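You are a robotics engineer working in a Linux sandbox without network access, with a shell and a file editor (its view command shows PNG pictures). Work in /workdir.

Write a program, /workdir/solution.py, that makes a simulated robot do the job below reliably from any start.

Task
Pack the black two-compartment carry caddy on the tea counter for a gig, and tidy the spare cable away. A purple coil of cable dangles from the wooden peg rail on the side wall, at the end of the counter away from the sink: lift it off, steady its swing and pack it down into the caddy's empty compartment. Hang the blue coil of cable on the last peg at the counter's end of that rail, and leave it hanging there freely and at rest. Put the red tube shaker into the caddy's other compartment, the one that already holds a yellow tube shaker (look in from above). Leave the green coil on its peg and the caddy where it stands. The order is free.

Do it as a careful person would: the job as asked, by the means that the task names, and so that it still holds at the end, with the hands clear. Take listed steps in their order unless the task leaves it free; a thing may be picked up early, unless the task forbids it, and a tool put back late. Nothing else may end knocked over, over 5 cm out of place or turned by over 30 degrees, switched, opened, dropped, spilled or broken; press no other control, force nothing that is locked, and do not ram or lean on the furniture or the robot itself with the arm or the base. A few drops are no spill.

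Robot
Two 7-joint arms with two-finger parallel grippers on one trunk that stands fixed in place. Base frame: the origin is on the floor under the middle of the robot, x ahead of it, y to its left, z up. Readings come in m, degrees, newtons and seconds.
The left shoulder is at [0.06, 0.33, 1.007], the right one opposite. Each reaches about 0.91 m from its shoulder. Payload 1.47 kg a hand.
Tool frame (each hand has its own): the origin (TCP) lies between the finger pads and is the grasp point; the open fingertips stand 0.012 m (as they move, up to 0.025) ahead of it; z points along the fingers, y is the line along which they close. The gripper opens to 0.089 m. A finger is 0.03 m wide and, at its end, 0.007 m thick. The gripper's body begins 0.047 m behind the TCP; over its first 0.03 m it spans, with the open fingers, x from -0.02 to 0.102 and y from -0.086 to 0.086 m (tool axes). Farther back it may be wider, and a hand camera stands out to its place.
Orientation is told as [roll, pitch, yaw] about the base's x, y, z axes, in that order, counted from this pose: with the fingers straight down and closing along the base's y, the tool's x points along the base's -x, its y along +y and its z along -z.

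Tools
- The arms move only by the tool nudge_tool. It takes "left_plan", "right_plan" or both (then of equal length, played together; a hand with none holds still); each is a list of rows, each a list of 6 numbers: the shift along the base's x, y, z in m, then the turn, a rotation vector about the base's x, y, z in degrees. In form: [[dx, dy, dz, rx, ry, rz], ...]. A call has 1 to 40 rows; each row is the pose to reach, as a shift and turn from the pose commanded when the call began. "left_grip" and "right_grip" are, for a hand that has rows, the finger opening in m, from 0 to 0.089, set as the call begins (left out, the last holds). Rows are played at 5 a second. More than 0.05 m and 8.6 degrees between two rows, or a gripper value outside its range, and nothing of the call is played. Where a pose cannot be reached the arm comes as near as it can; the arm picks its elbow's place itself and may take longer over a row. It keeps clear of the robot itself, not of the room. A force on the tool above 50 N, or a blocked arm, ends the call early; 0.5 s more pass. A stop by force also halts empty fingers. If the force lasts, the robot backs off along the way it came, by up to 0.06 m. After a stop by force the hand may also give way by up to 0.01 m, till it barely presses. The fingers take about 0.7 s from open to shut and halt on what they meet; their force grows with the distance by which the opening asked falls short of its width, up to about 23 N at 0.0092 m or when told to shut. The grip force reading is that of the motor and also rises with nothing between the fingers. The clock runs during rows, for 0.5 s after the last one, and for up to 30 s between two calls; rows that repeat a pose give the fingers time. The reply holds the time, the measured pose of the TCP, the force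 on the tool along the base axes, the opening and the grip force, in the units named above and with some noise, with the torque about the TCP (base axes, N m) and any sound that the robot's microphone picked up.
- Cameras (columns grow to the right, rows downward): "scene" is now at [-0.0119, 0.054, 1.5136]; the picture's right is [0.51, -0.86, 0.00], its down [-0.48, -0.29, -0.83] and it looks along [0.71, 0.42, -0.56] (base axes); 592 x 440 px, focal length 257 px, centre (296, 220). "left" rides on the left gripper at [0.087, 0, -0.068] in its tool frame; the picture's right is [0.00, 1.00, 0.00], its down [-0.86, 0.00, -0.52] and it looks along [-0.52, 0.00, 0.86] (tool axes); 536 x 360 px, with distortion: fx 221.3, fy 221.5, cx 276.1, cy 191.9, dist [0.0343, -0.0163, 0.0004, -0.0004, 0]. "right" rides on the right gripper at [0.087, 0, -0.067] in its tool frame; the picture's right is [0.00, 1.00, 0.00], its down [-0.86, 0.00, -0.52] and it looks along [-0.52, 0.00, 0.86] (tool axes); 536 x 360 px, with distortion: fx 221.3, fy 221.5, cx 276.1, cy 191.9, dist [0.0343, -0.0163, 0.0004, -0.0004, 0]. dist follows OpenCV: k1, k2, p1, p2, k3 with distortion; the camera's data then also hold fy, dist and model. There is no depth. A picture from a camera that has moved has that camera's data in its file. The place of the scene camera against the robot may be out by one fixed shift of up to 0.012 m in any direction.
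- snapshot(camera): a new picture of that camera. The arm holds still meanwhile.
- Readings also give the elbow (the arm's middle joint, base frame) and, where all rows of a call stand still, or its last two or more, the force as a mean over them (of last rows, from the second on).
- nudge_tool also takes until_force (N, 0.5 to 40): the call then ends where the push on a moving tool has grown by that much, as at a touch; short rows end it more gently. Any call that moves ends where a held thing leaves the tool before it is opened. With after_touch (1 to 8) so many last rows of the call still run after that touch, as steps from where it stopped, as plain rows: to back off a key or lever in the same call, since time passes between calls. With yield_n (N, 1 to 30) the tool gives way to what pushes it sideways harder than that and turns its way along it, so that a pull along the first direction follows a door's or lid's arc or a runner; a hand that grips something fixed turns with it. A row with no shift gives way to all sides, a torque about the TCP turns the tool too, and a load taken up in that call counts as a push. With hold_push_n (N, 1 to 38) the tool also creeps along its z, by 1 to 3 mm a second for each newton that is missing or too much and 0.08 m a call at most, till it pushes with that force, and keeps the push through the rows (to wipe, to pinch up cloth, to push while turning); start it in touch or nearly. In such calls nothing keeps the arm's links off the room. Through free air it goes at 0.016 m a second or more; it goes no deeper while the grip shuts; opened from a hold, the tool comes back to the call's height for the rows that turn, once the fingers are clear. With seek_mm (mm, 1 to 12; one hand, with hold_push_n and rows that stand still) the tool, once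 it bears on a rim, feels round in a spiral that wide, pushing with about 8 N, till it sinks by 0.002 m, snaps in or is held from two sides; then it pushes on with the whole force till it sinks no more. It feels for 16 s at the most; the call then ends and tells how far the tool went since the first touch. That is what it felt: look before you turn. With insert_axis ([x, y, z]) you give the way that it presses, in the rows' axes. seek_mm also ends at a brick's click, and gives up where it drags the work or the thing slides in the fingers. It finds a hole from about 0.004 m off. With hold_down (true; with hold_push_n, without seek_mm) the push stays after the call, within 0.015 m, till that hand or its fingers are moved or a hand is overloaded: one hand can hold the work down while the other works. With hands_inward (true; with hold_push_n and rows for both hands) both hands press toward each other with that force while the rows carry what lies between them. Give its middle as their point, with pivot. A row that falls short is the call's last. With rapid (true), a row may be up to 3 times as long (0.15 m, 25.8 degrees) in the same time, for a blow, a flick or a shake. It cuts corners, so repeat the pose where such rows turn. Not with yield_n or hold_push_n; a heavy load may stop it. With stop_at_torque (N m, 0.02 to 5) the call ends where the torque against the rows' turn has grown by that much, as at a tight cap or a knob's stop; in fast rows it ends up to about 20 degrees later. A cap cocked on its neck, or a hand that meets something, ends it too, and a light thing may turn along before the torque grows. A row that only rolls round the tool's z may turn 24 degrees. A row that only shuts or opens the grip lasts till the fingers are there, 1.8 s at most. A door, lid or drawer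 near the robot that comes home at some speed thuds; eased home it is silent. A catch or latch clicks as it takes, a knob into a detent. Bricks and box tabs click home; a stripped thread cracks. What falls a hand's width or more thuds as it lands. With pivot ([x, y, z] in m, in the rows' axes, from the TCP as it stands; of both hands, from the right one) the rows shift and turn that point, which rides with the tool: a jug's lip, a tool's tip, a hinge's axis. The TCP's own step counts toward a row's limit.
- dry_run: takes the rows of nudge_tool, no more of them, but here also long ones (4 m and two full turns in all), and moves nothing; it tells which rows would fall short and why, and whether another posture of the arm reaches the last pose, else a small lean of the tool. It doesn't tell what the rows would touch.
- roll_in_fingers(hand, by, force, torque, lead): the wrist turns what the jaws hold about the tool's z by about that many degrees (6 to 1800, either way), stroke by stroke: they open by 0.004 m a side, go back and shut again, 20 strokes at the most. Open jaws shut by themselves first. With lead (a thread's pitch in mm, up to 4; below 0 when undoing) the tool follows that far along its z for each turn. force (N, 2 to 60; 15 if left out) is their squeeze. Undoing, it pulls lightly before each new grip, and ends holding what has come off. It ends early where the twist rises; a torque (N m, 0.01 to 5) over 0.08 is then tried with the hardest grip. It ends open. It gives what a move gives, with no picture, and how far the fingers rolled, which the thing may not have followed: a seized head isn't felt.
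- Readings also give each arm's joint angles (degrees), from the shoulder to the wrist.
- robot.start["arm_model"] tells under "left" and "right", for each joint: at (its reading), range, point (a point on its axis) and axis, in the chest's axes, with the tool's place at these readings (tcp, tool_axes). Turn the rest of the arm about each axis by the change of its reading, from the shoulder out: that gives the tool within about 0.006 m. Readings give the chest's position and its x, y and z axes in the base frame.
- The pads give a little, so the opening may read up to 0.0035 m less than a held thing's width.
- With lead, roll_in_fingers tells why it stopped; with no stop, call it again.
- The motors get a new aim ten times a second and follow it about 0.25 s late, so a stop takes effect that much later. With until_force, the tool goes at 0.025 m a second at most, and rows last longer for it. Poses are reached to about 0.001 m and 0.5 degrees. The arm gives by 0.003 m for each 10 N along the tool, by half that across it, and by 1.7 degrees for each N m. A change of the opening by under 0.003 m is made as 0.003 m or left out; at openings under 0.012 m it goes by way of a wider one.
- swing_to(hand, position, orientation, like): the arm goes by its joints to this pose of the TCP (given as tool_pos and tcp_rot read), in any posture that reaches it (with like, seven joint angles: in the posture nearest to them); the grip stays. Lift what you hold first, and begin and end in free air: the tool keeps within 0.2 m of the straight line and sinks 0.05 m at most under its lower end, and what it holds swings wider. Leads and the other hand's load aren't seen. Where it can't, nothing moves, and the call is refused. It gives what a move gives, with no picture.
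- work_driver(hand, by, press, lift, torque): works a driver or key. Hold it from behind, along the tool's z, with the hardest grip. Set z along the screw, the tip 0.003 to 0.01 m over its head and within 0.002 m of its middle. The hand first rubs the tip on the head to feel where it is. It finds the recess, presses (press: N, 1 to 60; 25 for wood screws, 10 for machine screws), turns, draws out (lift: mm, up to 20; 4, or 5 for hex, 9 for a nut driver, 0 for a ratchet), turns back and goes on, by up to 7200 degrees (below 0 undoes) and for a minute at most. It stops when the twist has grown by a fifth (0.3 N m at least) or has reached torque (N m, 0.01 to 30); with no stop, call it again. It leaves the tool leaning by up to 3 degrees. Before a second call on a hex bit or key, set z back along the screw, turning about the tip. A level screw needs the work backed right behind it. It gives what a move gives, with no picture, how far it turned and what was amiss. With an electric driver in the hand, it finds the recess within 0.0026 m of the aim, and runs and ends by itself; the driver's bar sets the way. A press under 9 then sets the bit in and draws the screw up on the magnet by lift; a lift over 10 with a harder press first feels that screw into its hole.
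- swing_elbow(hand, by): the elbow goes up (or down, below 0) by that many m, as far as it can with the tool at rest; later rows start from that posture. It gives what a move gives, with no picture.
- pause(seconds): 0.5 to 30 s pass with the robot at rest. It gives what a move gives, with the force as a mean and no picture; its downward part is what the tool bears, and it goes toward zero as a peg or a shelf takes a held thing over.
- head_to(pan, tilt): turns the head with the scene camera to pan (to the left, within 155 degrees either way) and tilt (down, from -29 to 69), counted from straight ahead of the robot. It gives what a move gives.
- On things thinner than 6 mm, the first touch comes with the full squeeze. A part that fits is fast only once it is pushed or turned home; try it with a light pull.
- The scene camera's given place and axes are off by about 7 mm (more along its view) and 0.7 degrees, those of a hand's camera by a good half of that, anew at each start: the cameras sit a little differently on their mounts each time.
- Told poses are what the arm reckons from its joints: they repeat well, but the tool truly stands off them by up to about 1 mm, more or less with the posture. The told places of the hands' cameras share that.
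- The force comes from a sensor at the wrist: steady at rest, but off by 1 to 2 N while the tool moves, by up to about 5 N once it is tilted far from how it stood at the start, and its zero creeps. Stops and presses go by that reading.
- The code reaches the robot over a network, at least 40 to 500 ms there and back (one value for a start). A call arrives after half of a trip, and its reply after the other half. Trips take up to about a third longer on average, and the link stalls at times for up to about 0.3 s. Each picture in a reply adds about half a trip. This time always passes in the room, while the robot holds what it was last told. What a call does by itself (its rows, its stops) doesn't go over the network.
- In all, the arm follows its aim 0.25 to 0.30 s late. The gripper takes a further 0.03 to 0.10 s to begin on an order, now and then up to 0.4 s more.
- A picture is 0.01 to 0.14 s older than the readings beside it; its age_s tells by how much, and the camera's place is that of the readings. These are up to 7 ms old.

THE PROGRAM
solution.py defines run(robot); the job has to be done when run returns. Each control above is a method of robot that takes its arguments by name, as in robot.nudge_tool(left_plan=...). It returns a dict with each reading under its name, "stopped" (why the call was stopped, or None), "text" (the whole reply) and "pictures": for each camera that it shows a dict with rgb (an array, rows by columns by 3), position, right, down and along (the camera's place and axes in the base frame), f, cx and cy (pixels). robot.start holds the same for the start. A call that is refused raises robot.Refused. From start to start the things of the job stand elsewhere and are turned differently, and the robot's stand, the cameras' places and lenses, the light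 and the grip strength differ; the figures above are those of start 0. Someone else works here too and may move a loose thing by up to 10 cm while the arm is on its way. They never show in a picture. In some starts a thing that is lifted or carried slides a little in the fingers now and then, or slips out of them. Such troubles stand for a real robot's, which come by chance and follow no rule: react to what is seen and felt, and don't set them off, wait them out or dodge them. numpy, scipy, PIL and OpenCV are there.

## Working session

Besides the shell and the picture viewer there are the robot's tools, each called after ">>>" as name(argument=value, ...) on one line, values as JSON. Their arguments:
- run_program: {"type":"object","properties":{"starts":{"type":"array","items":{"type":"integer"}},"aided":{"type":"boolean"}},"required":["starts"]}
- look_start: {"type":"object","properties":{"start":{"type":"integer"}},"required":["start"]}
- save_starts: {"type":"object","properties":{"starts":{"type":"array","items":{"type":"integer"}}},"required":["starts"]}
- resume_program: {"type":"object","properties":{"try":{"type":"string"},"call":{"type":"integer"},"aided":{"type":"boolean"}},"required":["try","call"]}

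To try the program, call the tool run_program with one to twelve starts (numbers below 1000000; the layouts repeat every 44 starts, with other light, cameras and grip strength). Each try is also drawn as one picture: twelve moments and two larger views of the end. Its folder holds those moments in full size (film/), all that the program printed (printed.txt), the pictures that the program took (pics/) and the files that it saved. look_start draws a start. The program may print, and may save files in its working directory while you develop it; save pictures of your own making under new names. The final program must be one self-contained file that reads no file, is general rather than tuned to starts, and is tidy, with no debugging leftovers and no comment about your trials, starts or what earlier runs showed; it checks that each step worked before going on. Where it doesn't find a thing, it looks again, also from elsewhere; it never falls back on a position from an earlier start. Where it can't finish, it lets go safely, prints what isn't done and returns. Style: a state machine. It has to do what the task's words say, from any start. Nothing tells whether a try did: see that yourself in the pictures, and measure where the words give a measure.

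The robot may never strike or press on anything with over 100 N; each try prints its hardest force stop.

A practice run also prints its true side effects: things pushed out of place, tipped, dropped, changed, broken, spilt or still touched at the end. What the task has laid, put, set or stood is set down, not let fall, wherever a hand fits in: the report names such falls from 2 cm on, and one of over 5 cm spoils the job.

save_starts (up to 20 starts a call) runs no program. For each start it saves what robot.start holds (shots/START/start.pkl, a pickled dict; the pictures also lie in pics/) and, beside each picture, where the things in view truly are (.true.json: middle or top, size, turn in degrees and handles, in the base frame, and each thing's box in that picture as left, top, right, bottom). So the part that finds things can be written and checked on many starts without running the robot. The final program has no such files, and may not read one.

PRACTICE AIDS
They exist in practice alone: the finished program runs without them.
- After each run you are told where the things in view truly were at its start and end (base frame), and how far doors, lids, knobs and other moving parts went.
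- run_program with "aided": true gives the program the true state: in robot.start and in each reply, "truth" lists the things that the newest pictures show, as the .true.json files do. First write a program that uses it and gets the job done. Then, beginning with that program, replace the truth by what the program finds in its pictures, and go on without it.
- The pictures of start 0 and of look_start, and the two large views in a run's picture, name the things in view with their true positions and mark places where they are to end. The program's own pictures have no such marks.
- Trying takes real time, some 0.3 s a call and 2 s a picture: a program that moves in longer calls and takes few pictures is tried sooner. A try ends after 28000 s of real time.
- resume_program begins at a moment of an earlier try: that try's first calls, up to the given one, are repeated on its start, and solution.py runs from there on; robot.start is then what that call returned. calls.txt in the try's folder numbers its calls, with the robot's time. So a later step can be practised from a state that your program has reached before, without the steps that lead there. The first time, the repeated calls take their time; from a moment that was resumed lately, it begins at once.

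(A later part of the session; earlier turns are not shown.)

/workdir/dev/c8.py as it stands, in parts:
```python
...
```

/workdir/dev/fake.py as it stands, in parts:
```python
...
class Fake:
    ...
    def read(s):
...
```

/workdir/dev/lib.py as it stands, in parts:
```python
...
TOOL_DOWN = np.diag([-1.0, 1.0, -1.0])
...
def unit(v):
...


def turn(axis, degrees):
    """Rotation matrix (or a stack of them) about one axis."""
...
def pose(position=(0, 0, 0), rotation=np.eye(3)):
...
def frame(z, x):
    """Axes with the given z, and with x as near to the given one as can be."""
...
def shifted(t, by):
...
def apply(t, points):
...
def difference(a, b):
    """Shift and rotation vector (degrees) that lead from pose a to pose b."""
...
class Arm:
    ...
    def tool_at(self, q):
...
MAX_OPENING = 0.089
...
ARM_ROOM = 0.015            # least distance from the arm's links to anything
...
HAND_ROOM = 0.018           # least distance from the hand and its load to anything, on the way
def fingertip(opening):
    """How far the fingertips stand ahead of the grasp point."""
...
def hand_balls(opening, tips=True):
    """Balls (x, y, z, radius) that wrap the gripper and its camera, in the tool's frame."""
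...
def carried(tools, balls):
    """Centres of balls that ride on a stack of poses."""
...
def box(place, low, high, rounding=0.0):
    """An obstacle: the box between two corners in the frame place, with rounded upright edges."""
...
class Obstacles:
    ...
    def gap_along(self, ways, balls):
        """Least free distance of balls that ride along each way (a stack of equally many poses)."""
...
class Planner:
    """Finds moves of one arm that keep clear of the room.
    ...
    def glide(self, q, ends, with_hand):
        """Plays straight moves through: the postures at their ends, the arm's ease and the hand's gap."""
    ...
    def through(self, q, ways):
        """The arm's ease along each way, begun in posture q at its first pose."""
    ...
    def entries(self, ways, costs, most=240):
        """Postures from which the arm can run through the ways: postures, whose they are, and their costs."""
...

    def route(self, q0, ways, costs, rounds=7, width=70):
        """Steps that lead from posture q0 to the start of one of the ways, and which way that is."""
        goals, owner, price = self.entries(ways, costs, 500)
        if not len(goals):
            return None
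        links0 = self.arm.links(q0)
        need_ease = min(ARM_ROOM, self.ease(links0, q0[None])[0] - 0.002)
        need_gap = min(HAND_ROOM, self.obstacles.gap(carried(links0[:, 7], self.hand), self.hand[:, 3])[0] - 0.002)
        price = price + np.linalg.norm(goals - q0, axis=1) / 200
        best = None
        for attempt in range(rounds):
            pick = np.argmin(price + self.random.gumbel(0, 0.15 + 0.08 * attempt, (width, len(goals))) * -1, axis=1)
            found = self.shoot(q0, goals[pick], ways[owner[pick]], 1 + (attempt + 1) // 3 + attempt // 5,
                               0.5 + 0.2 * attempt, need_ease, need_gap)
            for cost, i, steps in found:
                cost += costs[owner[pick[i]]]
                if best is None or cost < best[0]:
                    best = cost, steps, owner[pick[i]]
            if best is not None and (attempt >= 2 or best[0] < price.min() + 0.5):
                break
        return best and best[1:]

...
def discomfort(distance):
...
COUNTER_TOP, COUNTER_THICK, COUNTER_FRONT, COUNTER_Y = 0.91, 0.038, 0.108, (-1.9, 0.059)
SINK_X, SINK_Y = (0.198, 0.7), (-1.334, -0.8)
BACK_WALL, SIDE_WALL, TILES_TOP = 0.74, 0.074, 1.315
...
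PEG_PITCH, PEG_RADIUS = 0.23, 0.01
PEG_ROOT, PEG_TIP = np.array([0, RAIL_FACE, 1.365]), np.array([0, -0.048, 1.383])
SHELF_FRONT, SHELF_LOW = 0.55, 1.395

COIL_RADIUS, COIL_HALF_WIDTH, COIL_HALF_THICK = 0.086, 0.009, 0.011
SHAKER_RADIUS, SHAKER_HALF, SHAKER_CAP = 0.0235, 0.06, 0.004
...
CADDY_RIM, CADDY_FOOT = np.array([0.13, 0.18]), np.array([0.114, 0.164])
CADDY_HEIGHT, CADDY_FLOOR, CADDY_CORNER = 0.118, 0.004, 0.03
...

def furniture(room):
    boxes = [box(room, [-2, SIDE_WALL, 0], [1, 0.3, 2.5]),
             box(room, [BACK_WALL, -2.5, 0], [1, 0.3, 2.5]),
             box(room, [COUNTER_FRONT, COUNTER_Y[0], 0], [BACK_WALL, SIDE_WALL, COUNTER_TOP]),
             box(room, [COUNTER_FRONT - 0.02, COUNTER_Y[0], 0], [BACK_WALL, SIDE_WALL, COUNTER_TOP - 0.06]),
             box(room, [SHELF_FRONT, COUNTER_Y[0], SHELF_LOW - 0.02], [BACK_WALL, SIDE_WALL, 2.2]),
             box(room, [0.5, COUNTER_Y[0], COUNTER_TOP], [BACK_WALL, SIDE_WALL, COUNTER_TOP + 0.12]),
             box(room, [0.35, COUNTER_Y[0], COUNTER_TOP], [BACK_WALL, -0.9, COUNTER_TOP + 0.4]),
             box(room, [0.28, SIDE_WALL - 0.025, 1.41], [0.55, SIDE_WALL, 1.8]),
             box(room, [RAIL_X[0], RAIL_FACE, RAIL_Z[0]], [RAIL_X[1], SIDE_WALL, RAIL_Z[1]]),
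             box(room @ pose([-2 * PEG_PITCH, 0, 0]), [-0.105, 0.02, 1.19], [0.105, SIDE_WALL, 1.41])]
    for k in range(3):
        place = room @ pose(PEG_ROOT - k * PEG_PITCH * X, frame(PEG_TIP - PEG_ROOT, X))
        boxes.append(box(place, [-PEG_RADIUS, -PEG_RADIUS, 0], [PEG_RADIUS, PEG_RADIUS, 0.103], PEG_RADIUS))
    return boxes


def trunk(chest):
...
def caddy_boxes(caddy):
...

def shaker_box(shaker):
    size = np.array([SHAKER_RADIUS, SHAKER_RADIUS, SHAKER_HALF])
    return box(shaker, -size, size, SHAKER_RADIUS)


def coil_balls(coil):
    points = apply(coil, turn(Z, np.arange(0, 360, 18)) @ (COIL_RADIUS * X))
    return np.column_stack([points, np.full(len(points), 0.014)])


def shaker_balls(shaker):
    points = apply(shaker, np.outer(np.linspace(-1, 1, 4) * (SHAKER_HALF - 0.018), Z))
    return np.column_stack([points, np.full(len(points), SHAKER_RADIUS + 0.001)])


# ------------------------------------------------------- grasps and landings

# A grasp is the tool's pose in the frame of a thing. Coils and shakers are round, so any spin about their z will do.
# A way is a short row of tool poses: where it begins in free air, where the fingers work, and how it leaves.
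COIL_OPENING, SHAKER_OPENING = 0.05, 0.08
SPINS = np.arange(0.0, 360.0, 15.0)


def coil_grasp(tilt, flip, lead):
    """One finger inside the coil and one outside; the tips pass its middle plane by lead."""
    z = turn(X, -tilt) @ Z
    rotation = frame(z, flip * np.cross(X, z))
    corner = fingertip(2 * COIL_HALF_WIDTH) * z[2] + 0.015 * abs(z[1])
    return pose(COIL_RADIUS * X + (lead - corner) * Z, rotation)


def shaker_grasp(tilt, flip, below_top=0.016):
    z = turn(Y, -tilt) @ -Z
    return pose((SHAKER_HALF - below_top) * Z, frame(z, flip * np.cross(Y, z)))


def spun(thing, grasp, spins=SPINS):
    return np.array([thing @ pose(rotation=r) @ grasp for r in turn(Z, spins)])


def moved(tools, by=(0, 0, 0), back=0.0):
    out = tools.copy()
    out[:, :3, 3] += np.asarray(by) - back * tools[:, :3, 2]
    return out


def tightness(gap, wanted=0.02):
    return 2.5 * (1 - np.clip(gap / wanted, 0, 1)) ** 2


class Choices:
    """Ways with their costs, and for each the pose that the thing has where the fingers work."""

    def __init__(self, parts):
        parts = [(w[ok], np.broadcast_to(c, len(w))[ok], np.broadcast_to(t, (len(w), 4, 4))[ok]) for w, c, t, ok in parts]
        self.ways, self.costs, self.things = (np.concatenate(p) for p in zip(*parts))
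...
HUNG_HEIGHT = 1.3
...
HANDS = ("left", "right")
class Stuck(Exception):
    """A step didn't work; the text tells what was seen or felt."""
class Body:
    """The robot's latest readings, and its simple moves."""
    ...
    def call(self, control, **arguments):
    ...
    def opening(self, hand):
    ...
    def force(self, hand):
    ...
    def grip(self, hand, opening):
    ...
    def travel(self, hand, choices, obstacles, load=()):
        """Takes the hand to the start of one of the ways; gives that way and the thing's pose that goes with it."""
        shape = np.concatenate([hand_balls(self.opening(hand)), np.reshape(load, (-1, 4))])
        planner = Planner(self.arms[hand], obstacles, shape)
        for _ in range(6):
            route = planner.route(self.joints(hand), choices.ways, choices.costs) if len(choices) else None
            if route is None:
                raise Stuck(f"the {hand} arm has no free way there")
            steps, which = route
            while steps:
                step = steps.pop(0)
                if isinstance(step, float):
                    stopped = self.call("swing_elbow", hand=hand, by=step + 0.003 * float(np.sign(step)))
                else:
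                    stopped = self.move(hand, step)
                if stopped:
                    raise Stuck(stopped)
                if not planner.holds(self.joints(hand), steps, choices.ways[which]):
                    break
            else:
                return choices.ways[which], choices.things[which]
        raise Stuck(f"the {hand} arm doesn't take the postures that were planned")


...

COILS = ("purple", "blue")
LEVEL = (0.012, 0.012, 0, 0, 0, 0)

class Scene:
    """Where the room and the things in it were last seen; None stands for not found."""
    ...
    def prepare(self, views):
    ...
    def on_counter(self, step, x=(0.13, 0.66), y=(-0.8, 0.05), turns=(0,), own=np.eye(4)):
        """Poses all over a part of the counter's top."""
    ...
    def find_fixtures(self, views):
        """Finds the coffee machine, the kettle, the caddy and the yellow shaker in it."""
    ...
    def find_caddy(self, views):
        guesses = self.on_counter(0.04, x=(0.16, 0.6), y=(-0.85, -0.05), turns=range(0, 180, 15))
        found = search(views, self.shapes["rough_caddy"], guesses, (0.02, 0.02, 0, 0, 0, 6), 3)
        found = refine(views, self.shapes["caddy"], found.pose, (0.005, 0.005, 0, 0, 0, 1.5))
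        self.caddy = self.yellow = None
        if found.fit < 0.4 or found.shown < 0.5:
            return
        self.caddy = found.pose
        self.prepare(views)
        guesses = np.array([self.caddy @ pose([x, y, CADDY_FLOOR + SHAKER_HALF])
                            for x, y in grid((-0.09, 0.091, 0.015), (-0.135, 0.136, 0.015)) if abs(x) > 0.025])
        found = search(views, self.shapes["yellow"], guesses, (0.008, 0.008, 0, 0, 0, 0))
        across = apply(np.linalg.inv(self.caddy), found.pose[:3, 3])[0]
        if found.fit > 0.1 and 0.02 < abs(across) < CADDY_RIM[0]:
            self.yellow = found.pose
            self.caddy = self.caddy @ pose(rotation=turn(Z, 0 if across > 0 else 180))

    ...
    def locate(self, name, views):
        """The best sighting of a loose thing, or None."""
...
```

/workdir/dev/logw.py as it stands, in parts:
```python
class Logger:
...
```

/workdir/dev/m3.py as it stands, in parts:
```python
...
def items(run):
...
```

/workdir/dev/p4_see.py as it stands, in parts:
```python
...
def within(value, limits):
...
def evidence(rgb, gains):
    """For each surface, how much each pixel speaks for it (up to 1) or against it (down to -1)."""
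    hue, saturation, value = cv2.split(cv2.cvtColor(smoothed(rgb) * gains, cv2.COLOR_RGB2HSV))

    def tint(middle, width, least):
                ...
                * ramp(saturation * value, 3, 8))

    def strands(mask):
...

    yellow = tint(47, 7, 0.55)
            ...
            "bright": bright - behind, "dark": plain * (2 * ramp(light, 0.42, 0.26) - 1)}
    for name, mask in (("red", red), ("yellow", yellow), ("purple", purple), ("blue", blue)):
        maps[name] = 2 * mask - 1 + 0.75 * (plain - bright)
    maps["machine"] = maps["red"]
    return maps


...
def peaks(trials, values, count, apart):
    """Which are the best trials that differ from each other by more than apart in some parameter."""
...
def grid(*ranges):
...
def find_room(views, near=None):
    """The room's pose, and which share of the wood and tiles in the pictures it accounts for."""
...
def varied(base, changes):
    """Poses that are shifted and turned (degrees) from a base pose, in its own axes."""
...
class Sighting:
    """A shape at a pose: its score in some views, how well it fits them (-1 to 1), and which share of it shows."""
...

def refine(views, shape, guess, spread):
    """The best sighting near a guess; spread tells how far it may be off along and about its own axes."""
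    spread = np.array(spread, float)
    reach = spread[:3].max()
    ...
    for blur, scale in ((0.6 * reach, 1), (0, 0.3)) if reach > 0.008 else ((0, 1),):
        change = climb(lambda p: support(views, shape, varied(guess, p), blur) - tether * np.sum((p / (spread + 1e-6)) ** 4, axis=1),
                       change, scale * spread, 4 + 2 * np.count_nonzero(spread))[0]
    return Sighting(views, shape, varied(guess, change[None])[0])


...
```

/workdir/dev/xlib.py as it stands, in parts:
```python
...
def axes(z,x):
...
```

View /tmp/m.png

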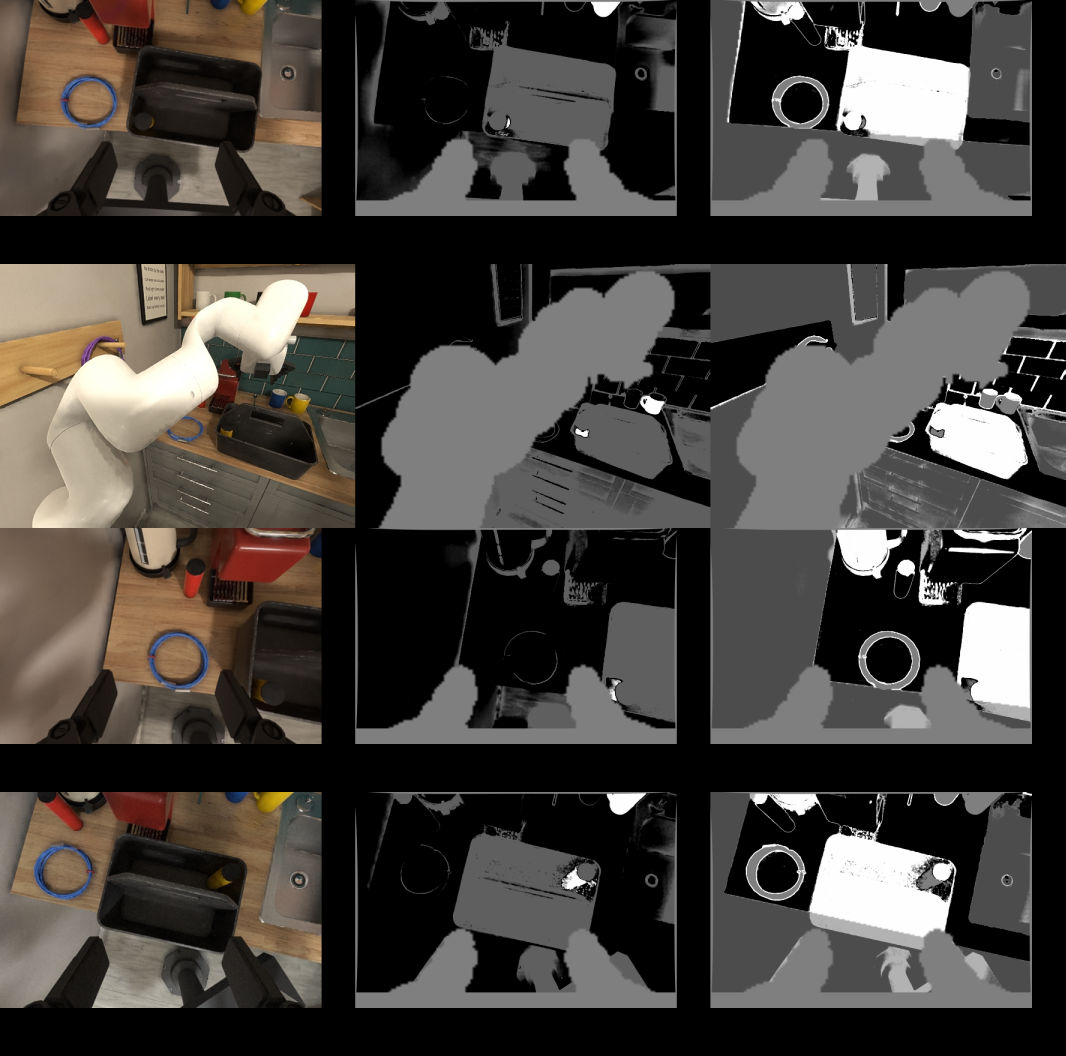

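```bash
cd /workdir/dev; python3 - <<'E'
s=open('p4_see.py').read()
s=s.replace('''    for name, mask in (("red", red), ("yellow", yellow), ("purple", purple), ("blue", blue)):
        maps[name] = 2 * mask - 1 + 0.75 * (plain - bright)
    maps["machine"] = maps["red"]
''','''    for name, mask in (("machine", red), ("purple", purple), ("blue", blue)):
        maps[name] = 2 * mask - 1 + 0.75 * (plain - bright)
    maps["yellow"] = 1.25 * tint(46, 11, 0.42) - 0.25 - 0.75 * bright
''')
open('p4_see.py','w').write(s)

s=open('p3_world.py').read()
s=s[:s.index("# ------------------------------------------------------- grasps and landings")]
s=s.replace("SHELF_FRONT, SHELF_LOW","HUNG_HEIGHT = 1.3          # of the middle of a coil on a peg\nSHELF_FRONT, SHELF_LOW",1)
s=s.replace('''def coil_balls(coil):
    points = apply(coil, turn(Z, np.arange(0, 360, 18)) @ (COIL_RADIUS * X))
    return np.column_stack([points, np.full(len(points), 0.014)])


def shaker_balls(shaker):
    points = apply(shaker, np.outer(np.linspace(-1, 1, 4) * (SHAKER_HALF - 0.018), Z))
    return np.column_stack([points, np.full(len(points), SHAKER_RADIUS + 0.001)])
''','''def thing_balls(name, place):
    if name in COILS:
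        return np.column_stack([apply(place, turn(Z, np.arange(0, 360, 15)) @ (COIL_RADIUS * X)), np.full(24, 0.014)])
    return np.column_stack([apply(place, np.outer(np.linspace(-1, 1, 5) * (SHAKER_HALF - 0.018), Z)), np.full(5, SHAKER_RADIUS)])


def leaning(foot, top, along):
    """A coil that stands in the caddy's empty compartment, its foot and its top so far from the divider."""
    up = np.array([foot - top, 0, np.sqrt((2 * COIL_RADIUS) ** 2 - (foot - top) ** 2)])
    return pose(np.array([-foot, along, CADDY_FLOOR + COIL_HALF_THICK]) + up / 2, frame(np.cross(Y, up), up))
''')
s=s.replace("COIL_RADIUS, COIL_HALF_WIDTH,",'COILS = ("purple", "blue")\nCOIL_RADIUS, COIL_HALF_WIDTH,',1)
s+='''# ------------------------------------------------------- grasps and landings

# A grasp is the tool's pose in the frame of a thing. Coils and shakers are round, so any spin about their z will do.
# A way is a short row of tool poses: where it begins in free air, where the fingers work, and how it leaves.
COIL_OPENING, SHAKER_OPENING = 0.052, 0.082
COIL_RELEASE, SHAKER_RELEASE = 0.044, 0.066
SPINS = np.arange(0.0, 360.0, 15.0)
OTHER_FACE = pose(rotation=turn(X, 180))


def coil_grasp(tilt, flip, lead):
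    """One finger inside the coil and one outside; the tips pass its middle plane by lead."""
    z = turn(X, -tilt) @ Z
    corner = fingertip(0.024) * z[2] + 0.015 * abs(z[1])
    return pose(COIL_RADIUS * X + (lead - corner) * Z, frame(z, flip * np.cross(X, z)))


def shaker_grasp(tilt, flip):
    z = turn(Y, -tilt) @ -Z
    return pose((SHAKER_HALF - 0.022) * Z, frame(z, flip * np.cross(Y, z)))


def spun(thing, grasp):
    return np.array([thing @ pose(rotation=r) @ grasp for r in turn(Z, SPINS)])


def moved(tools, by=(0, 0, 0), back=0.0):
    out = tools.copy()
    out[:, :3, 3] += np.asarray(by) - back * tools[:, :3, 2]
    return out


def tightness(gap, wanted=0.02):
    return 2.5 * (1 - np.clip(gap / wanted, 0, 1)) ** 2


class Choices:
    """Ways and what each costs; made from parts of ways, costs and which of them are of use."""

    def __init__(self, *parts):
        self.ways = np.concatenate([ways[ok] for ways, _, ok in parts])
        self.costs = np.concatenate([costs[ok] for _, costs, ok in parts])

    def cheapest(self, count):
        return Choices((self.ways, self.costs, np.argsort(self.costs)[:count]))


def unhooking(obstacles, room, coil, grasp):
    """Ways to take a hanging coil: in along the fingers, up off the peg, and out past its tip."""
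    tools, out = spun(coil, grasp), -room[:3, 1]
    clear = (apply(room, PEG_TIP) - coil[:3, 3]) @ out + 0.05
    ways = np.stack([moved(tools, back=0.09), tools, moved(tools, 0.03 * Z + 0.012 * out),
                     moved(tools, 0.055 * Z + clear * out)], axis=1)
    gap = obstacles.gap_along(ways, hand_balls(COIL_OPENING, tips=False))
    tips = obstacles.gap_along(ways[:, :2], hand_balls(COIL_OPENING))
    height = (tools[:, 2, 3] - coil[2, 3]) / COIL_RADIUS
    cost = tightness(gap) + tightness(tips, 0.012) + 0.5 * np.maximum(-height - 0.3, 0)
    return Choices((ways, cost, (gap > 0.006) & (tips > 0) & (height < 0.8)))


def lifting(obstacles, name, thing, grasp):
    """Ways to take a thing up from where it stands or lies; the counter's top isn't among the obstacles."""
    tools = spun(thing, grasp)
    hand, load = hand_balls(COIL_OPENING if name in COILS else SHAKER_OPENING), thing_balls(name, np.linalg.inv(grasp))
    above = (carried(tools, hand)[:, :, 2] - hand[:, 3]).min(axis=1) - COUNTER_TOP
    level, parts = tools[:, :3, 2] * [1, 1, 0], []
    for start, rise in ((moved(tools, 0.015 * Z, back=0.08), 0.07), (moved(tools, 0.06 * Z, back=0.04), 0.07),
                        (moved(tools, 0.1 * Z), 0.14)):
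        ways = np.stack([start, moved(tools, back=0.035), tools, moved(tools, 0.02 * Z),
                         moved(tools, rise * Z - 0.03 * level)], axis=1)
        gap = np.minimum(obstacles.gap_along(ways, hand), obstacles.gap_along(ways[:, :1], hand) - HAND_ROOM + 0.004)
        free = obstacles.gap_along(ways[:, 3:], load) - np.minimum(obstacles.gap_along(ways[:, 2:3], load), 0.015)
        cost = tightness(gap, 0.025) + tightness(free + 0.02) + 0.05 * len(parts)
        parts.append((ways, cost, (gap > 0.003) & (above > -0.002) & (free > -0.008)))
    return Choices(*parts)


def hanging(obstacles, room, grasp):
    """Ways to hang a held coil: over the peg's tip, down onto the peg, and back along the fingers."""
    seat = PEG_ROOT + 0.33 * (PEG_TIP - PEG_ROOT)
    coil = room @ pose([*seat[:2], HUNG_HEIGHT], frame(Y, Z))
    tools, out = spun(coil, grasp), -room[:3, 1]
    ways = np.stack([moved(tools, 0.055 * Z + 0.12 * out), moved(tools, 0.03 * Z), tools, moved(tools, back=0.09)], axis=1)
    gap = obstacles.gap_along(ways, hand_balls(COIL_OPENING))
    height = (tools[:, 2, 3] - coil[2, 3]) / COIL_RADIUS
    return Choices((ways, tightness(gap) + 0.5 * np.maximum(-height, 0), (gap > 0.006) & (height < 0.8)))


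def packing(obstacles, caddy, grasp):
    """Ways to stand a held coil in the empty compartment, best leaning towards the divider as it will rest."""
    parts = []
    for foot, top, cost in ((0.083, 0.04, 0.0), (0.078, 0.055, 0.2), (0.04, 0.075, 0.8), (0.034, 0.115, 1.0)):
        for along in (0.0, 0.035, -0.035):
            for face in (np.eye(4), OTHER_FACE):
                coil = caddy @ leaning(foot, top, along) @ face
                tools = spun(coil, grasp)
                tools = tools[tools[:, 2, 3] > coil[2, 3] + 0.01]
                ways = np.stack([moved(tools, 0.15 * Z), moved(tools, 0.03 * Z), tools, moved(tools, 0.01 * Z, back=0.08)], axis=1)
                gap = obstacles.gap_along(ways, hand_balls(COIL_RELEASE))
                low = 1 - (tools[:, 2, 3] - coil[2, 3]) / COIL_RADIUS
                parts.append((ways, cost + 4 * abs(along) + tightness(gap) + 0.5 * low, gap > 0.005))
    return Choices(*parts)


def setting(obstacles, name, places, costs, grasp, rise):
    """Ways to set a held thing down at one of the places, coming from rise above it."""
    hand, parts = hand_balls(COIL_RELEASE if name in COILS else SHAKER_RELEASE), []
    for place, cost in zip(places, costs):
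        tools = spun(place, grasp)
        ways = np.stack([moved(tools, rise * Z), moved(tools, 0.025 * Z), tools, moved(tools, 0.055 * Z, back=0.03)], axis=1)
        gap = obstacles.gap_along(ways, hand)
        parts.append((ways, cost + tightness(gap), gap > 0.005))
    return Choices(*parts)


def vantages(obstacles, camera, target, towards, across, distance):
    """Poses from which a hand's camera sees the target from about the given direction and distance."""
    random, count = np.random.default_rng(3), 400
    directions = unit(unit(towards) + random.normal(0, 0.25, (count, 3)))
    distances = distance * random.uniform(0.85, 1.2, count)
    rolls = random.choice([0, 180], count) + random.normal(0, 25, count)
    tools = np.array([pose(target + d * far, frame(-d, across) @ turn(Z, roll) @ turn(X, -10)) @ np.linalg.inv(camera)
                      for d, far, roll in zip(directions, distances, rolls)])[:, None]
    gap = obstacles.gap_along(tools, hand_balls(MAX_OPENING))
    cost = 8 * (1 - directions @ unit(towards)) + np.abs(distances / distance - 1) + np.sin(np.radians(rolls)) ** 2
    return Choices((tools, cost + discomfort(gap), gap > 0.03)).cheapest(120)


def parkings(obstacles, arm, zone):
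    """Poses for an idle hand: near its own shoulder, in free air, and far from where the work is."""
    random, count = np.random.default_rng(4), 300
    places = arm.shoulder + random.uniform([0.1, -0.25, 0.05], [0.4, 0.25, 0.35], (count, 3))
    spins = Rotation.from_rotvec(random.normal(0, [15, 25, 30], (count, 3)), degrees=True).as_matrix()
    tools = np.array([pose(place, spin @ TOOL_DOWN) for place, spin in zip(places, spins)])[:, None]
    hand = hand_balls(MAX_OPENING)
    gap, away = obstacles.gap_along(tools, hand), zone.gap(carried(tools[:, 0], hand), hand[:, 3], 0.2)
    return Choices((tools, discomfort(gap) + tightness(away, 0.2), gap > 0.03)).cheapest(100)
'''
open('p3_world.py','w').write(s)

s=open('p2_plan.py').read()
s=s.replace('''    def route(self, q0, ways, costs, rounds=7, width=70):
        """Steps that lead from posture q0 to the start of one of the ways, and which way that is."""
        goals, owner''','''    def price(self, choices):
        """The cost of the best way that the arm can take at all."""
        return min(self.entries(choices.ways, choices.costs, 40)[2], default=np.inf) if len(choices.costs) else np.inf

    def step_over(self, q0, ways, costs):
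        """A route of one short step, if some way begins close by and is nearly as good as any."""
        here = self.arm.tool_at(q0)
        apart = np.array([np.linalg.norm(shift) + np.linalg.norm(spin) / 300
                          for shift, spin in (difference(here, way[0]) for way in ways)])
        near = np.flatnonzero(apart < 0.09)
        if not len(near):
            return None
        q, ease, gap = self.glide(np.tile(q0, (len(near), 1)), ways[near, 0], True)
        ease = np.minimum(ease, self.through(q, ways[near]))
        cost = np.where((ease > 0.8 * ARM_ROOM) & (gap > 0.005), costs[near] + discomfort(ease) + 8 * apart[near], np.inf)
        which = near[np.argmin(cost)]
        return ([ways[which, 0]], which) if cost.min() < self.entries(ways, costs, 60)[2].min(initial=9) + 1.2 else None

    def route(self, q0, ways, costs, rounds=9, width=70):
        """Steps that lead from posture q0 to the start of one of the ways, and which way that is."""
        short = self.step_over(q0, ways, costs)
        if short:
            return short
        goals, owner''')
open('p2_plan.py','w').write(s)

s=open('p5_body.py').read()
s=s.replace("gives that way and the thing's pose that goes with it.","gives that way.").replace("if len(choices) else None","if len(choices.costs) else None").replace("return choices.ways[which], choices.things[which]","return choices.ways[which]")
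open('p5_body.py','w').write(s)

s=open('p6_scene.py').read()
s=s.replace('COILS = ("purple", "blue")\n','')
s=s.replace('''        found = refine(views, self.shapes["caddy"], found.pose, (0.005, 0.005, 0, 0, 0, 1.5))
''','''        for spread in ((0.008, 0.008, 0, 0, 0, 4), (0.005, 0.005, 0, 0, 0, 1.5)):
            found = refine(views, self.shapes["caddy"], found.pose, spread)
''')
s=s.replace("        self.caddy = self.yellow = None\n        if found.fit","        self.caddy = self.yellow = None\n        if found.fit")
s+='''
    def update(self, views, names):
        """Takes over where the views show these things; forgets those that are plainly gone from their place."""
        self.prepare(views)
        for name in names:
            found, old = self.locate(name, views), self.things[name]
            was = None if old is None else Sighting(views, self.shapes[name], old)
            if found and (was is None or found.shown > 0.5 or (was.shown > 0.25 and was.fit < 0)):
                self.things[name] = found.pose
            elif was and was.shown > 0.5 and was.fit < -0.1:
                self.things[name] = None

    def hangs(self, name):
        """Whether a coil hangs on the last peg."""
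        if name not in COILS or self.things[name] is None:
            return False
        place = np.linalg.inv(self.room) @ self.things[name]
        x, y, z = place[:3, 3]
        return abs(x) < 0.045 and PEG_TIP[1] < y < SIDE_WALL and abs(z - HUNG_HEIGHT) < 0.035 and abs(place[2, 2]) < 0.3

    def is_done(self, name):
        if name == "blue":
            return self.hangs(name)
        if self.things[name] is None or self.yellow is None:
            return False
        x, y, z = (np.linalg.inv(self.caddy) @ self.things[name])[:3, 3]
        across = x if name == "red" else -x
        return 0.01 < across < CADDY_RIM[0] and abs(y) < CADDY_RIM[1] and z < (0.085 if name == "red" else 0.115)

    def obstacles(self, others, without=None, counter=True):
        """All that is to be kept clear of; where something hasn't been found, all of its part of the counter."""
        boxes, balls = furniture(self.room, counter) + others.boxes, [others.balls]
        if self.caddy is None:
            boxes.append(box(self.room, [0.06, -0.85, 0.9], [BACK_WALL, SIDE_WALL, 1.15]))
        else:
            boxes += caddy_boxes(self.caddy)
        if self.machine is None or self.kettle is None:
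            boxes.append(box(self.room, [0.44, -0.85, 0.9], [BACK_WALL, SIDE_WALL, 1.16]))
        for place, make in ((self.machine, machine_boxes), (self.kettle, kettle_boxes), (self.yellow, shaker_boxes)):
            boxes += [] if place is None else make(place)
        for name, place in self.things.items():
            if name != without and place is not None:
                if name in COILS:
                    balls.append(thing_balls(name, place))
                else:
                    boxes += shaker_boxes(place)
        if without != "purple" and self.things["purple"] is None:
            boxes.append(box(self.room, [-0.105, 0.02, 1.19], [0.105, SIDE_WALL, 1.41]))
        return Obstacles(boxes, np.concatenate(balls))

    def free_places(self, name, obstacles, shoulder):
        """Where a thing can be set down on the bare counter, and what each place costs."""
        own = pose(COIL_HALF_THICK * Z, frame(-Z, X)) if name in COILS else pose(SHAKER_HALF * Z)
        edge = COIL_RADIUS + 0.015 if name in COILS else 0.06
        places = self.on_counter(0.025, x=(COUNTER_FRONT + edge, 0.45), y=(SINK_Y[1] + edge, COUNTER_Y[1] - edge), own=own)
        balls = thing_balls(name, np.eye(4))
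        gap = obstacles.gap(carried(places, balls), balls[:, 3])
        costs = tightness(gap, 0.08) + 8 * np.abs(np.linalg.norm(places[:, :3, 3] - shoulder, axis=1) - 0.5)
        best = [i for i in peaks(places[:, :3, 3], -costs - 9 * (gap < 0.008), 8, 0.04) if gap[i] >= 0.008]
        return places[best], costs[best] - costs.min()

    def shaker_places(self):
        """Where the red shaker can stand in the yellow one's compartment, and what each place costs."""
        spots = grid((0.052, 0.074, 0.01), (-0.12, 0.121, 0.04))
        places = np.array([self.caddy @ pose([x, y, CADDY_FLOOR + SHAKER_HALF]) for x, y in spots])
        apart = np.linalg.norm(places[:, :2, 3] - self.yellow[:2, 3], axis=1)
        costs = 15 * np.abs(spots[:, 0] - 0.062) + tightness(apart - 0.05, 0.12) + 0.2 * (np.abs(spots[:, 1]) > 0.1)
        return places[apart > 0.08], costs[apart > 0.08]
'''
open('p6_scene.py','w').write(s)
s=open('p3_world.py').read()
s=s.replace('''def furniture(room):''','''def furniture(room, counter):
    """The walls, the shelves and what stands by the sink, the rail with the green coil; and the counter, if asked."""''')
s=s.replace('''             box(room, [COUNTER_FRONT, COUNTER_Y[0], 0], [BACK_WALL, SIDE_WALL, COUNTER_TOP]),
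''','')
s=s.replace('''0.103], PEG_RADIUS))
    return boxes''','''0.103], PEG_RADIUS))
    return boxes + [box(room, [COUNTER_FRONT, COUNTER_Y[0], 0], [BACK_WALL, SIDE_WALL, COUNTER_TOP])] * counter''')
s=s.replace('''def shaker_box(shaker):''','''def shaker_boxes(shaker):''').replace("return box(shaker, -size, size, SHAKER_RADIUS)","return [box(shaker, -size, size, SHAKER_RADIUS)]")
s=s.replace("box(room, [0.5, COUNTER_Y[0], COUNTER_TOP], [BACK_WALL, SIDE_WALL, COUNTER_TOP + 0.12])","box(room, [0.53, COUNTER_Y[0], COUNTER_TOP], [BACK_WALL, SIDE_WALL, COUNTER_TOP + 0.12])")
s=s.replace("[SHELF_FRONT, COUNTER_Y[0], SHELF_LOW - 0.02]","[SHELF_FRONT, COUNTER_Y[0], SHELF_LOW - 0.02]")
open('p3_world.py','w').write(s)
E
cat > p7_job.py <<'E'


# ------------------------------------------------------- the state machine

GOALS = {"purple": "the purple coil isn't packed in the caddy's empty compartment",
         "blue": "the blue coil doesn't hang on the last peg",
         "red": "the red shaker isn't in the yellow shaker's compartment"}
WIDTHS = {"purple": (0.012, 0.042), "blue": (0.012, 0.042), "red": (0.036, 0.056)}
MOST_TRIES, MOST_TROUBLES = 6, 20


class Job:
    """Each state is a method that does one step, checks it, and gives the next state."""

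    def __init__(self, robot):
        self.body = Body(robot)
        self.scene = None
        self.views = [self.body.view(camera, picture) for camera, picture in robot.start["pictures"].items()]
        self.hand = None            # the hand at work
        self.name = None            # the thing at work
        self.grasp = None           # the tool's pose in that thing's frame
        self.holding = False
        self.aside = False          # whether the thing goes to a free place on the counter instead of to its goal
        self.way = None
        self.tries = dict.fromkeys(GOALS, 0)
        self.troubles = 0
        self.inspected = False

    def run(self):
        state = self.orient
        while state:
            try:
                state = state()
            except Stuck as trouble:
                print(f"{state.__name__} ({self.name}): {trouble}")
                self.troubles += 1
                state = self.recover if self.troubles < MOST_TROUBLES else self.finish

    # ---- helpers

    def work_zone(self):
        return Obstacles([box(self.scene.room, [-0.15, -0.7, 0.85], [0.55, SIDE_WALL, 1.55])])

    def in_the_way(self, hand):
        balls = self.body.balls(hand, 0, 0)
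        return self.work_zone().gap(balls[None, :, :3], balls[:, 3])[0] < 0

    def obstacles(self, hand, without=None, counter=True, parked=False):
        """What this hand has to keep clear of; with parked, as it will be once the other arm is out of the way."""
        other = HANDS[hand == "left"]
        balls = () if parked and self.in_the_way(other) else self.body.balls(other, 0.02, 0.02)
        return self.scene.obstacles(Obstacles(trunk(self.body.chest), balls), without, counter)

    def planner(self, hand):
        return Planner(self.body.arms[hand], self.obstacles(hand, self.name, parked=True), hand_balls(COIL_OPENING))

    def employ(self, hand):
        """Makes this hand the one at work, and parks the other if it is in the way."""
        other, self.hand = HANDS[hand == "left"], hand
        if self.in_the_way(other):
            obstacles = self.obstacles(other)
            try:
                self.body.travel(other, parkings(obstacles, self.body.arms[other], self.work_zone()), obstacles)
            except Stuck as trouble:
                print(f"parking the {other} arm: {trouble}")

    def look_from(self, target, towards, distance):
        """Views of a place in the room from a hand's camera, if one can get there, and from the head."""
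        room, offers = self.scene.room, []
        target = apply(room, target)
        for hand in HANDS:
            obstacles = self.obstacles(hand, parked=True)
            choices = vantages(obstacles, self.body.cameras[hand], target, room[:3, :3] @ towards,
                               room[:3, :3] @ np.cross(towards, X if abs(towards[2]) > 0.7 else Z), distance)
            price = Planner(self.body.arms[hand], obstacles, hand_balls(MAX_OPENING)).price(choices)
            offers.append((price + np.linalg.norm(self.body.arms[hand].shoulder - apply(room, [0.2, -0.2, 1.1]))
                           + 0.5 * (self.hand not in (None, hand)), hand, choices))
        price, hand, choices = min(offers, key=lambda offer: offer[0])
        views = []
        if np.isfinite(price):
            self.employ(hand)
            if self.body.opening(hand) < MAX_OPENING - 0.01:
                self.body.grip(hand, MAX_OPENING)
            self.body.travel(hand, choices, self.obstacles(hand))
            views.append(self.body.view(hand))
        self.body.face(apply(room, [0.2, -0.25, 1.1]))
        return views + [self.body.view("scene")]

    def above_caddy(self):
        middle = [0.25, -0.45, 0.97]
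        if self.scene.caddy is not None:
            middle = apply(np.linalg.inv(self.scene.room) @ self.scene.caddy, 0.06 * Z)
        return middle, np.array([-0.15, 0, 1]), 0.42

    def grasps(self, thing):
        """The grasps that may be tried on the thing at work, the better ones first, and what each costs."""
        if self.name not in COILS:
            return [(shaker_grasp(tilt, flip), 0.004 * tilt) for tilt in (15, 30, 0, 45, 60, 75, 88) for flip in (1, -1)]
        lead = 0.009 if abs(thing[2, 2]) > 0.9 else 0.02
        return [(coil_grasp(tilt, flip, lead), 0.003 * abs(tilt)) for tilt in (0, 15, -15, 30, -30, 45, -45) for flip in (1, -1)]

    def takings(self, hand, thing, grasp, parked=False):
        if self.scene.hangs(self.name):
            return unhooking(self.obstacles(hand, self.name, parked=parked), self.scene.room, thing, grasp)
        return lifting(self.obstacles(hand, self.name, False, parked), self.name, thing, grasp).cheapest(40)

    def landings(self, hand, grasp, aside, parked=False):
        scene, obstacles = self.scene, self.obstacles(hand, self.name, not aside, parked)
        if aside:
            places, costs = scene.free_places(self.name, obstacles, self.body.arms[hand].shoulder)
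            if not len(places):
                raise Stuck("there is no free place on the counter")
            return setting(obstacles, self.name, places, costs, grasp, 0.07).cheapest(100)
        if self.name == "blue":
            return hanging(obstacles, scene.room, grasp)
        if self.name == "purple":
            return packing(obstacles, scene.caddy, grasp).cheapest(100)
        return setting(obstacles, self.name, *scene.shaker_places(), grasp, 0.15).cheapest(120)

    def best_offer(self, aside):
        """The hand and the grasp with which the thing is best both taken and put down, or None."""
        thing, best, least = self.scene.things[self.name], None, np.inf
        for hand in sorted(HANDS, key=lambda hand: hand != self.hand):
            if np.linalg.norm(thing[:3, 3] - self.body.arms[hand].shoulder) > 1.03:
                continue
            planner = self.planner(hand)
            for grasp, cost in self.grasps(thing):
                cost += 0.5 * (hand != self.hand)
                if cost + 0.15 < least:
                    cost += planner.price(self.takings(hand, thing, grasp, True))
                if cost + 0.15 < least:
                    cost += planner.price(self.landings(hand, grasp, aside, True))
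                    if cost < least:
                        best, least = (hand, grasp), cost
        return best, least

    def has_hold(self):
        return within(self.body.opening(self.hand), WIDTHS[self.name])

    def move(self, target, step=0.02, force=8):
        """A short move near things that must not meet any."""
        stopped = self.body.move(self.hand, target, step, until_force=force)
        if stopped:
            raise Stuck(stopped)

    def measure_grasp(self):
        """Looks how the thing lies in the fingers; tells whether that differs from what was thought."""
        view = self.scene.prepare([self.body.view(self.hand)])
        tool = self.body.tool(self.hand)
        expected = tool @ np.linalg.inv(self.grasp)
        found = refine(view, self.scene.shapes[self.name], expected, (0.008, 0.003, 0.008, 0, 8, 0), about=tool)
        shift, spin = difference(expected, found.pose)
        print("   in hand", np.round(1000 * shift @ tool[:3, :3]), np.round(spin @ tool[:3, :3]), round(found.fit, 2), round(found.shown, 2))
        changed = found.fit > 0.1 and (np.linalg.norm(shift) > 0.008 or np.linalg.norm(spin) > 7)
        if changed:
            self.grasp = np.linalg.inv(found.pose) @ tool
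        return changed, view

    # ---- states

    def orient(self):
        """Finds the room from where the robot stands, turning the head if the first pictures don't do."""
        room, share = find_room(self.views)
        for pan in (0, 45, -45, 90, -90):
            if share > 0.5:
                break
            self.body.call("head_to", pan=pan, tilt=30)
            self.views.append(self.body.view("scene"))
            room, share = find_room(self.views)
        if share < 0.4:
            print("the counter and the peg rail weren't found")
            return self.finish
        self.scene = Scene(room)
        return self.survey

    def survey(self):
        """Looks into the caddy from above and over the counter, and from further places while something is missing."""
        scene, views = self.scene, []
        end = ([0.32, -0.14, 0.95], np.array([-0.45, -0.1, 1]), 0.4)
        rail = ([0, 0.04, HUNG_HEIGHT], np.array([-0.1, -1, 0.2]), 0.33)
        views += self.look_from(*end)
        scene.room = find_room(self.views + views, scene.room)[0]
        scene.find_caddy(scene.prepare(self.views + views))
        spot = self.above_caddy()
        scene.caddy = scene.yellow = None
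        views += self.look_from(*spot)
        for lean in ((-0.3, 0.6, 1), (-0.3, -0.6, 1), (-0.7, 0, 1), None):
            scene.room = find_room(self.views + views, scene.room)[0]
            scene.find_fixtures(views)
            if scene.yellow is not None or lean is None:
                break
            views += self.look_from(self.above_caddy()[0], np.array(lean), 0.4)
        scene.update(views, GOALS)
        self.views += views
        return self.choose

    def search(self):
        """Looks for the thing at work from several places."""
        places = [([0.32, -0.14, 0.95], np.array([-0.45, -0.1, 1]), 0.4), self.above_caddy(),
                  ([0.35, -0.5, 0.95], np.array([-0.3, -0.5, 1]), 0.42), ([0.35, -0.2, 0.95], np.array([-0.8, 0.3, 1]), 0.36)]
        if self.name in COILS:
            places.insert(0 if self.name == "purple" else 2, ([0, 0.04, HUNG_HEIGHT], np.array([-0.1, -1, 0.2]), 0.33))
        views = []
        for place in places:
            views += self.look_from(*place)
            self.scene.update(views, [self.name])
            if self.scene.things[self.name] is not None:
                return self.choose
        print(f"the {self.name} thing wasn't found")
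        self.tries[self.name] = MOST_TRIES
        return self.choose

    def choose(self):
        """Takes up the next part of the job that is open and can be done."""
        scene = self.scene
        for name in GOALS:
            blocked = scene.hangs("purple") if name == "blue" else scene.yellow is None
            if not scene.is_done(name) and not blocked and self.tries[name] < MOST_TRIES:
                self.name, self.inspected = name, False
                return self.search if scene.things[name] is None else self.plan
        self.name = None
        return self.finish if self.inspected else self.inspect

    def plan(self):
        """Chooses a hand and a grasp; a thing that can't go straight to its goal is first brought nearer."""
        self.tries[self.name] += 1
        offer, cost = self.best_offer(False)
        self.aside = False
        if cost > 2.5 and self.tries[self.name] < 4:
            other, other_cost = self.best_offer(True)
            if other_cost + 2 < cost:
                offer, self.aside = other, True
        print("   plan", self.name, offer and offer[0], round(cost, 2), self.aside)
        if offer is None:
            print(f"no arm reaches the {self.name} thing with a grasp that is of use")
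            self.tries[self.name] = MOST_TRIES
            return self.choose
        self.employ(offer[0])
        self.grasp = offer[1]
        self.body.grip(self.hand, COIL_OPENING if self.name in COILS else SHAKER_OPENING)
        return self.approach

    def approach(self):
        """Goes in front of the thing and looks again, until it is seen where the way leads."""
        scene = self.scene
        for _ in range(4):
            before = scene.things[self.name]
            self.way = self.body.travel(self.hand, self.takings(self.hand, before, self.grasp), self.obstacles(self.hand))
            view = self.body.view(self.hand)
            if scene.hangs(self.name):
                scene.room = find_room(self.views + [view] * 2, scene.room)[0]
            scene.update([view], GOALS)
            after = scene.things[self.name]
            if after is None:
                return self.choose
            shift = after[:3, 3] - before[:3, 3]
            print("   approach", np.round(1000 * shift))
            if np.linalg.norm(shift) > 0.03 or abs(after[:3, 2] @ before[:3, 2]) < 0.95:
                return self.choose
            if np.linalg.norm(shift) < 0.004:
                self.way = moved(self.way, shift)
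                return self.take
        raise Stuck("the thing isn't seen twice in the same place")

    def take(self):
        """Brings the fingers round the thing, shuts them and lifts it clear."""
        body, hand, thing = self.body, self.hand, self.scene.things[self.name]
        grasp_at = 1 if self.scene.hangs(self.name) else 2
        try:
            for target in self.way[1:grasp_at + 1]:
                self.move(target, 0.012, 4)
            there = Sighting(self.scene.prepare([body.view(hand)]), self.scene.shapes[self.name], thing)
            print("   there", round(there.fit, 2), round(there.shown, 2))
            if there.fit < -0.2:
                raise Stuck("the thing isn't seen between the fingers")
            body.grip(hand, 0)
            print("   width", body.opening(hand))
            if not self.has_hold():
                raise Stuck(f"the fingers shut to {body.opening(hand):.3f} m")
        except Stuck:
            body.grip(hand, COIL_OPENING if self.name in COILS else SHAKER_OPENING)
            for target in self.way[grasp_at - 1::-1]:
                body.move(hand, target, 0.015)
            raise
        self.holding, self.scene.things[self.name] = True, None
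        for target in self.way[grasp_at + 1:]:
            self.move(target, 0.012, 15)
        return self.steady

    def steady(self):
        """Holds still until the load is quiet, and checks that it is in the fingers."""
        for _ in range(5):
            before = self.body.force(self.hand)
            self.body.call("pause", seconds=1.0)
            if np.linalg.norm(self.body.force(self.hand) - before) < 0.6:
                break
        print("   force", self.body.force(self.hand))
        if not self.has_hold():
            raise Stuck("the fingers are empty after the lift")
        self.measure_grasp()
        return self.carry

    def carry(self):
        """Takes the thing above its place, and looks again how it lies in the fingers."""
        for _ in range(4):
            load = thing_balls(self.name, np.linalg.inv(self.grasp))
            self.way = self.body.travel(self.hand, self.landings(self.hand, self.grasp, self.aside),
                                        self.obstacles(self.hand, self.name), load)
            if not self.has_hold():
                raise Stuck("the fingers are empty after the carry")
            changed, views = self.measure_grasp()
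            if not changed:
                break
        return self.lower

    def lower(self):
        """Brings the thing down until its place bears it."""
        body, hand, (start, near, seat) = self.body, self.hand, self.way[:3]
        try:
            self.move(near, 0.015, 5)
            for _ in range(2):
                touched = body.move(hand, shifted(seat, -0.025 * Z), 0.005, until_force=3)
                above = body.tool(hand)[2, 3] - seat[2, 3]
                print("   lower", bool(touched), round(above, 4), body.force(hand))
                if not self.has_hold():
                    raise Stuck("the fingers are empty on the way down")
                if touched and above < 0.018:
                    return self.release
            raise Stuck(f"{'stopped' if touched else 'nothing felt'} {above:.3f} m above the expected place")
        except Stuck:
            for target in (near, start)[body.tool(hand)[2, 3] > near[2, 3] + 0.002:]:
                body.move(hand, target, 0.015)
            raise

    def release(self):
        """Lets go, draws back, and looks where the thing has come to rest."""
        body, hand, scene = self.body, self.hand, self.scene
        scene.things[self.name] = body.tool(hand) @ np.linalg.inv(self.grasp)
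        away = self.way[3][:3, 3] - self.way[2][:3, 3]
        body.grip(hand, max(COIL_RELEASE if self.name in COILS else SHAKER_RELEASE, body.opening(hand) + 0.016))
        self.holding = False
        self.move(shifted(body.tool(hand), away), 0.012)
        for _ in range(5):
            before = scene.things[self.name]
            body.call("pause", seconds=1.3)
            scene.update([body.view(hand)], [self.name])
            after = scene.things[self.name]
            print("   rest", after is not None and np.round(1000 * (after - before)[:3, 3]), scene.is_done(self.name))
            if after is None or np.linalg.norm((after - before)[:3, 3]) < 0.003:
                break
        return self.choose

    def recover(self):
        """After trouble: goes on with what is still held, else looks afresh where things are."""
        if self.scene is None or self.hand is None:
            return self.orient if self.scene is None else self.survey
        if self.holding and self.has_hold():
            self.tries[self.name] += 1
            self.aside = self.aside or self.tries[self.name] >= 4
            return self.steady
        self.holding = False
        if self.scene.caddy is None:
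            return self.survey
        self.scene.update([self.body.view(self.hand), self.body.view("scene")], GOALS)
        return self.choose

    def inspect(self):
        """Looks at the result from above the caddy, which also takes the hand clear of everything."""
        self.inspected = True
        self.scene.update(self.look_from(*self.above_caddy()), GOALS)
        return self.choose

    def finish(self):
        """Tells what isn't done."""
        missing = [text for name, text in GOALS.items() if self.scene is None or not self.scene.is_done(name)]
        print("not done: " + "; ".join(missing) if missing else "done")


def run(robot):
    Job(robot).run()
E
python3 - <<'E'
s=open('/workdir/dev/p4_see.py').read()
s=s.replace('''def refine(views, shape, guess, spread):
    """The best sighting near a guess; spread tells how far it may be off along and about its own axes."""
    spread = np.array(spread, float)''','''def refine(views, shape, guess, spread, about=None):
    """The best sighting near a guess; spread tells how far it may be off along and about its own axes, or those given."""
    spread, about = np.array(spread, float), guess if about is None else about
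    rest = np.linalg.inv(about) @ guess''').replace("varied(guess, p), blur)","varied(about, p) @ rest, blur)").replace("varied(guess, change[None])[0])","varied(about, change[None])[0] @ rest)")
open('/workdir/dev/p4_see.py','w').write(s)
E
cat > dbg.py <<'E'


_run = run
def run(robot):
    import time, traceback
    robot = Logger(robot); job = Job(robot); t0 = time.process_time(); states = []
    def wrap_state(n):
        f = getattr(job, n)
        def g():
            import copy
            states.append((n, len(robot.log), job.name, job.hand, job.grasp, job.scene and {k: copy.copy(getattr(job.scene, k)) for k in ('room','caddy','machine','kettle','yellow','things')}))
            print('[%s t=%.0f call %d]' % (n, job.body.readings['t'], len(robot.log))); return f()
        g.__name__ = n; setattr(job, n, g)
    for n in ('orient','survey','search','choose','plan','approach','take','steady','carry','lower','release','recover','inspect','finish'): wrap_state(n)
    try: job.run()
    except Exception: traceback.print_exc(); print('CRASH')
    import pickle; pickle.dump((robot.start, robot.log, states), open('log.pkl', 'wb'))
E
cat > build.sh <<'E'
cd /workdir/dev; cat p1_kin.py p2_plan.py p3_world.py p4_see.py p5_body.py p6_scene.py p7_job.py > lib.py
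if [ "$1" = final ]; then cp lib.py ../solution.py; else cat lib.py logw.py dbg.py > ../solution.py; fi
E
sh build.sh; python3 c8.py | sed 's/array//g' | grep caddy | cut -c1-200
```

```text
0 room [-1.  6. -0.] ('caddy', ([4.0, 1.0, -1.0], 0.81)) ('machine', ([0.0, 2.0], 0.54)) ('kettle', ([-9.0, -2.0], 0.54)) ('yellow', ([2.0, -1.0], 0.87))
5 room [-4. -2.  0.] ('caddy', ([0.0, 2.0, -1.0], 0.75)) ('machine', ([-6.0, 7.0], 0.63)) ('kettle', ([-2.0, 0.0], 0.82)) ('yellow', ([3.0, -2.0], 0.61))
7 room [ -6. -10.   0.] ('caddy', ([-5.0, -7.0, -3.0], 0.74)) ('machine', ([-7.0, -3.0], 0.62)) ('kettle', ([-7.0, -2.0], 0.77)) ('yellow', ([-6.0, -12.0], 0.66))
9 room [-3.  4.  0.] ('caddy', ([5.0, 6.0, -1.0], 0.81)) ('machine', ([5.0, 6.0], 0.6)) ('kettle', ([5.0, 16.0], 0.73)) ('yellow', ([2.0, -9.0], 0.85))
12 room [ 1. -0.  0.] ('caddy', ([2.0, -1.0, -1.0], 0.79)) ('machine', ([1.0, -6.0], 0.56)) ('kettle', ([-11.0, -2.0], 0.79)) ('yellow', ([3.0, -4.0], 0.96))
17 room [-4.  1.  0.] ('caddy', ([2.0, 8.0, -1.0], 0.67)) ('machine', ([9.0, -2.0], 0.52)) ('kettle', ([-10.0, -2.0], 0.62)) ('yellow', ([5.0, -5.0], 0.77))
28 room [-3. -5.  1.] ('caddy', ([5.0, -3.0, -1.0], 0.77)) ('machine', ([-5.0, 3.0], 0.63)) ('kettle', ([2.0, 4.0], 0.85)) ('yellow', ([-2.0, -10.0], 0.98))
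31 room [ 4. 13. -0.] ('caddy', ([-3.0, 3.0, -1.0], 0.75)) ('machine', ([-4.0, -0.0], 0.5)) ('kettle', ([-7.0, -2.0], 0.43)) ('yellow', ([2.0, 2.0], 0.94))
```

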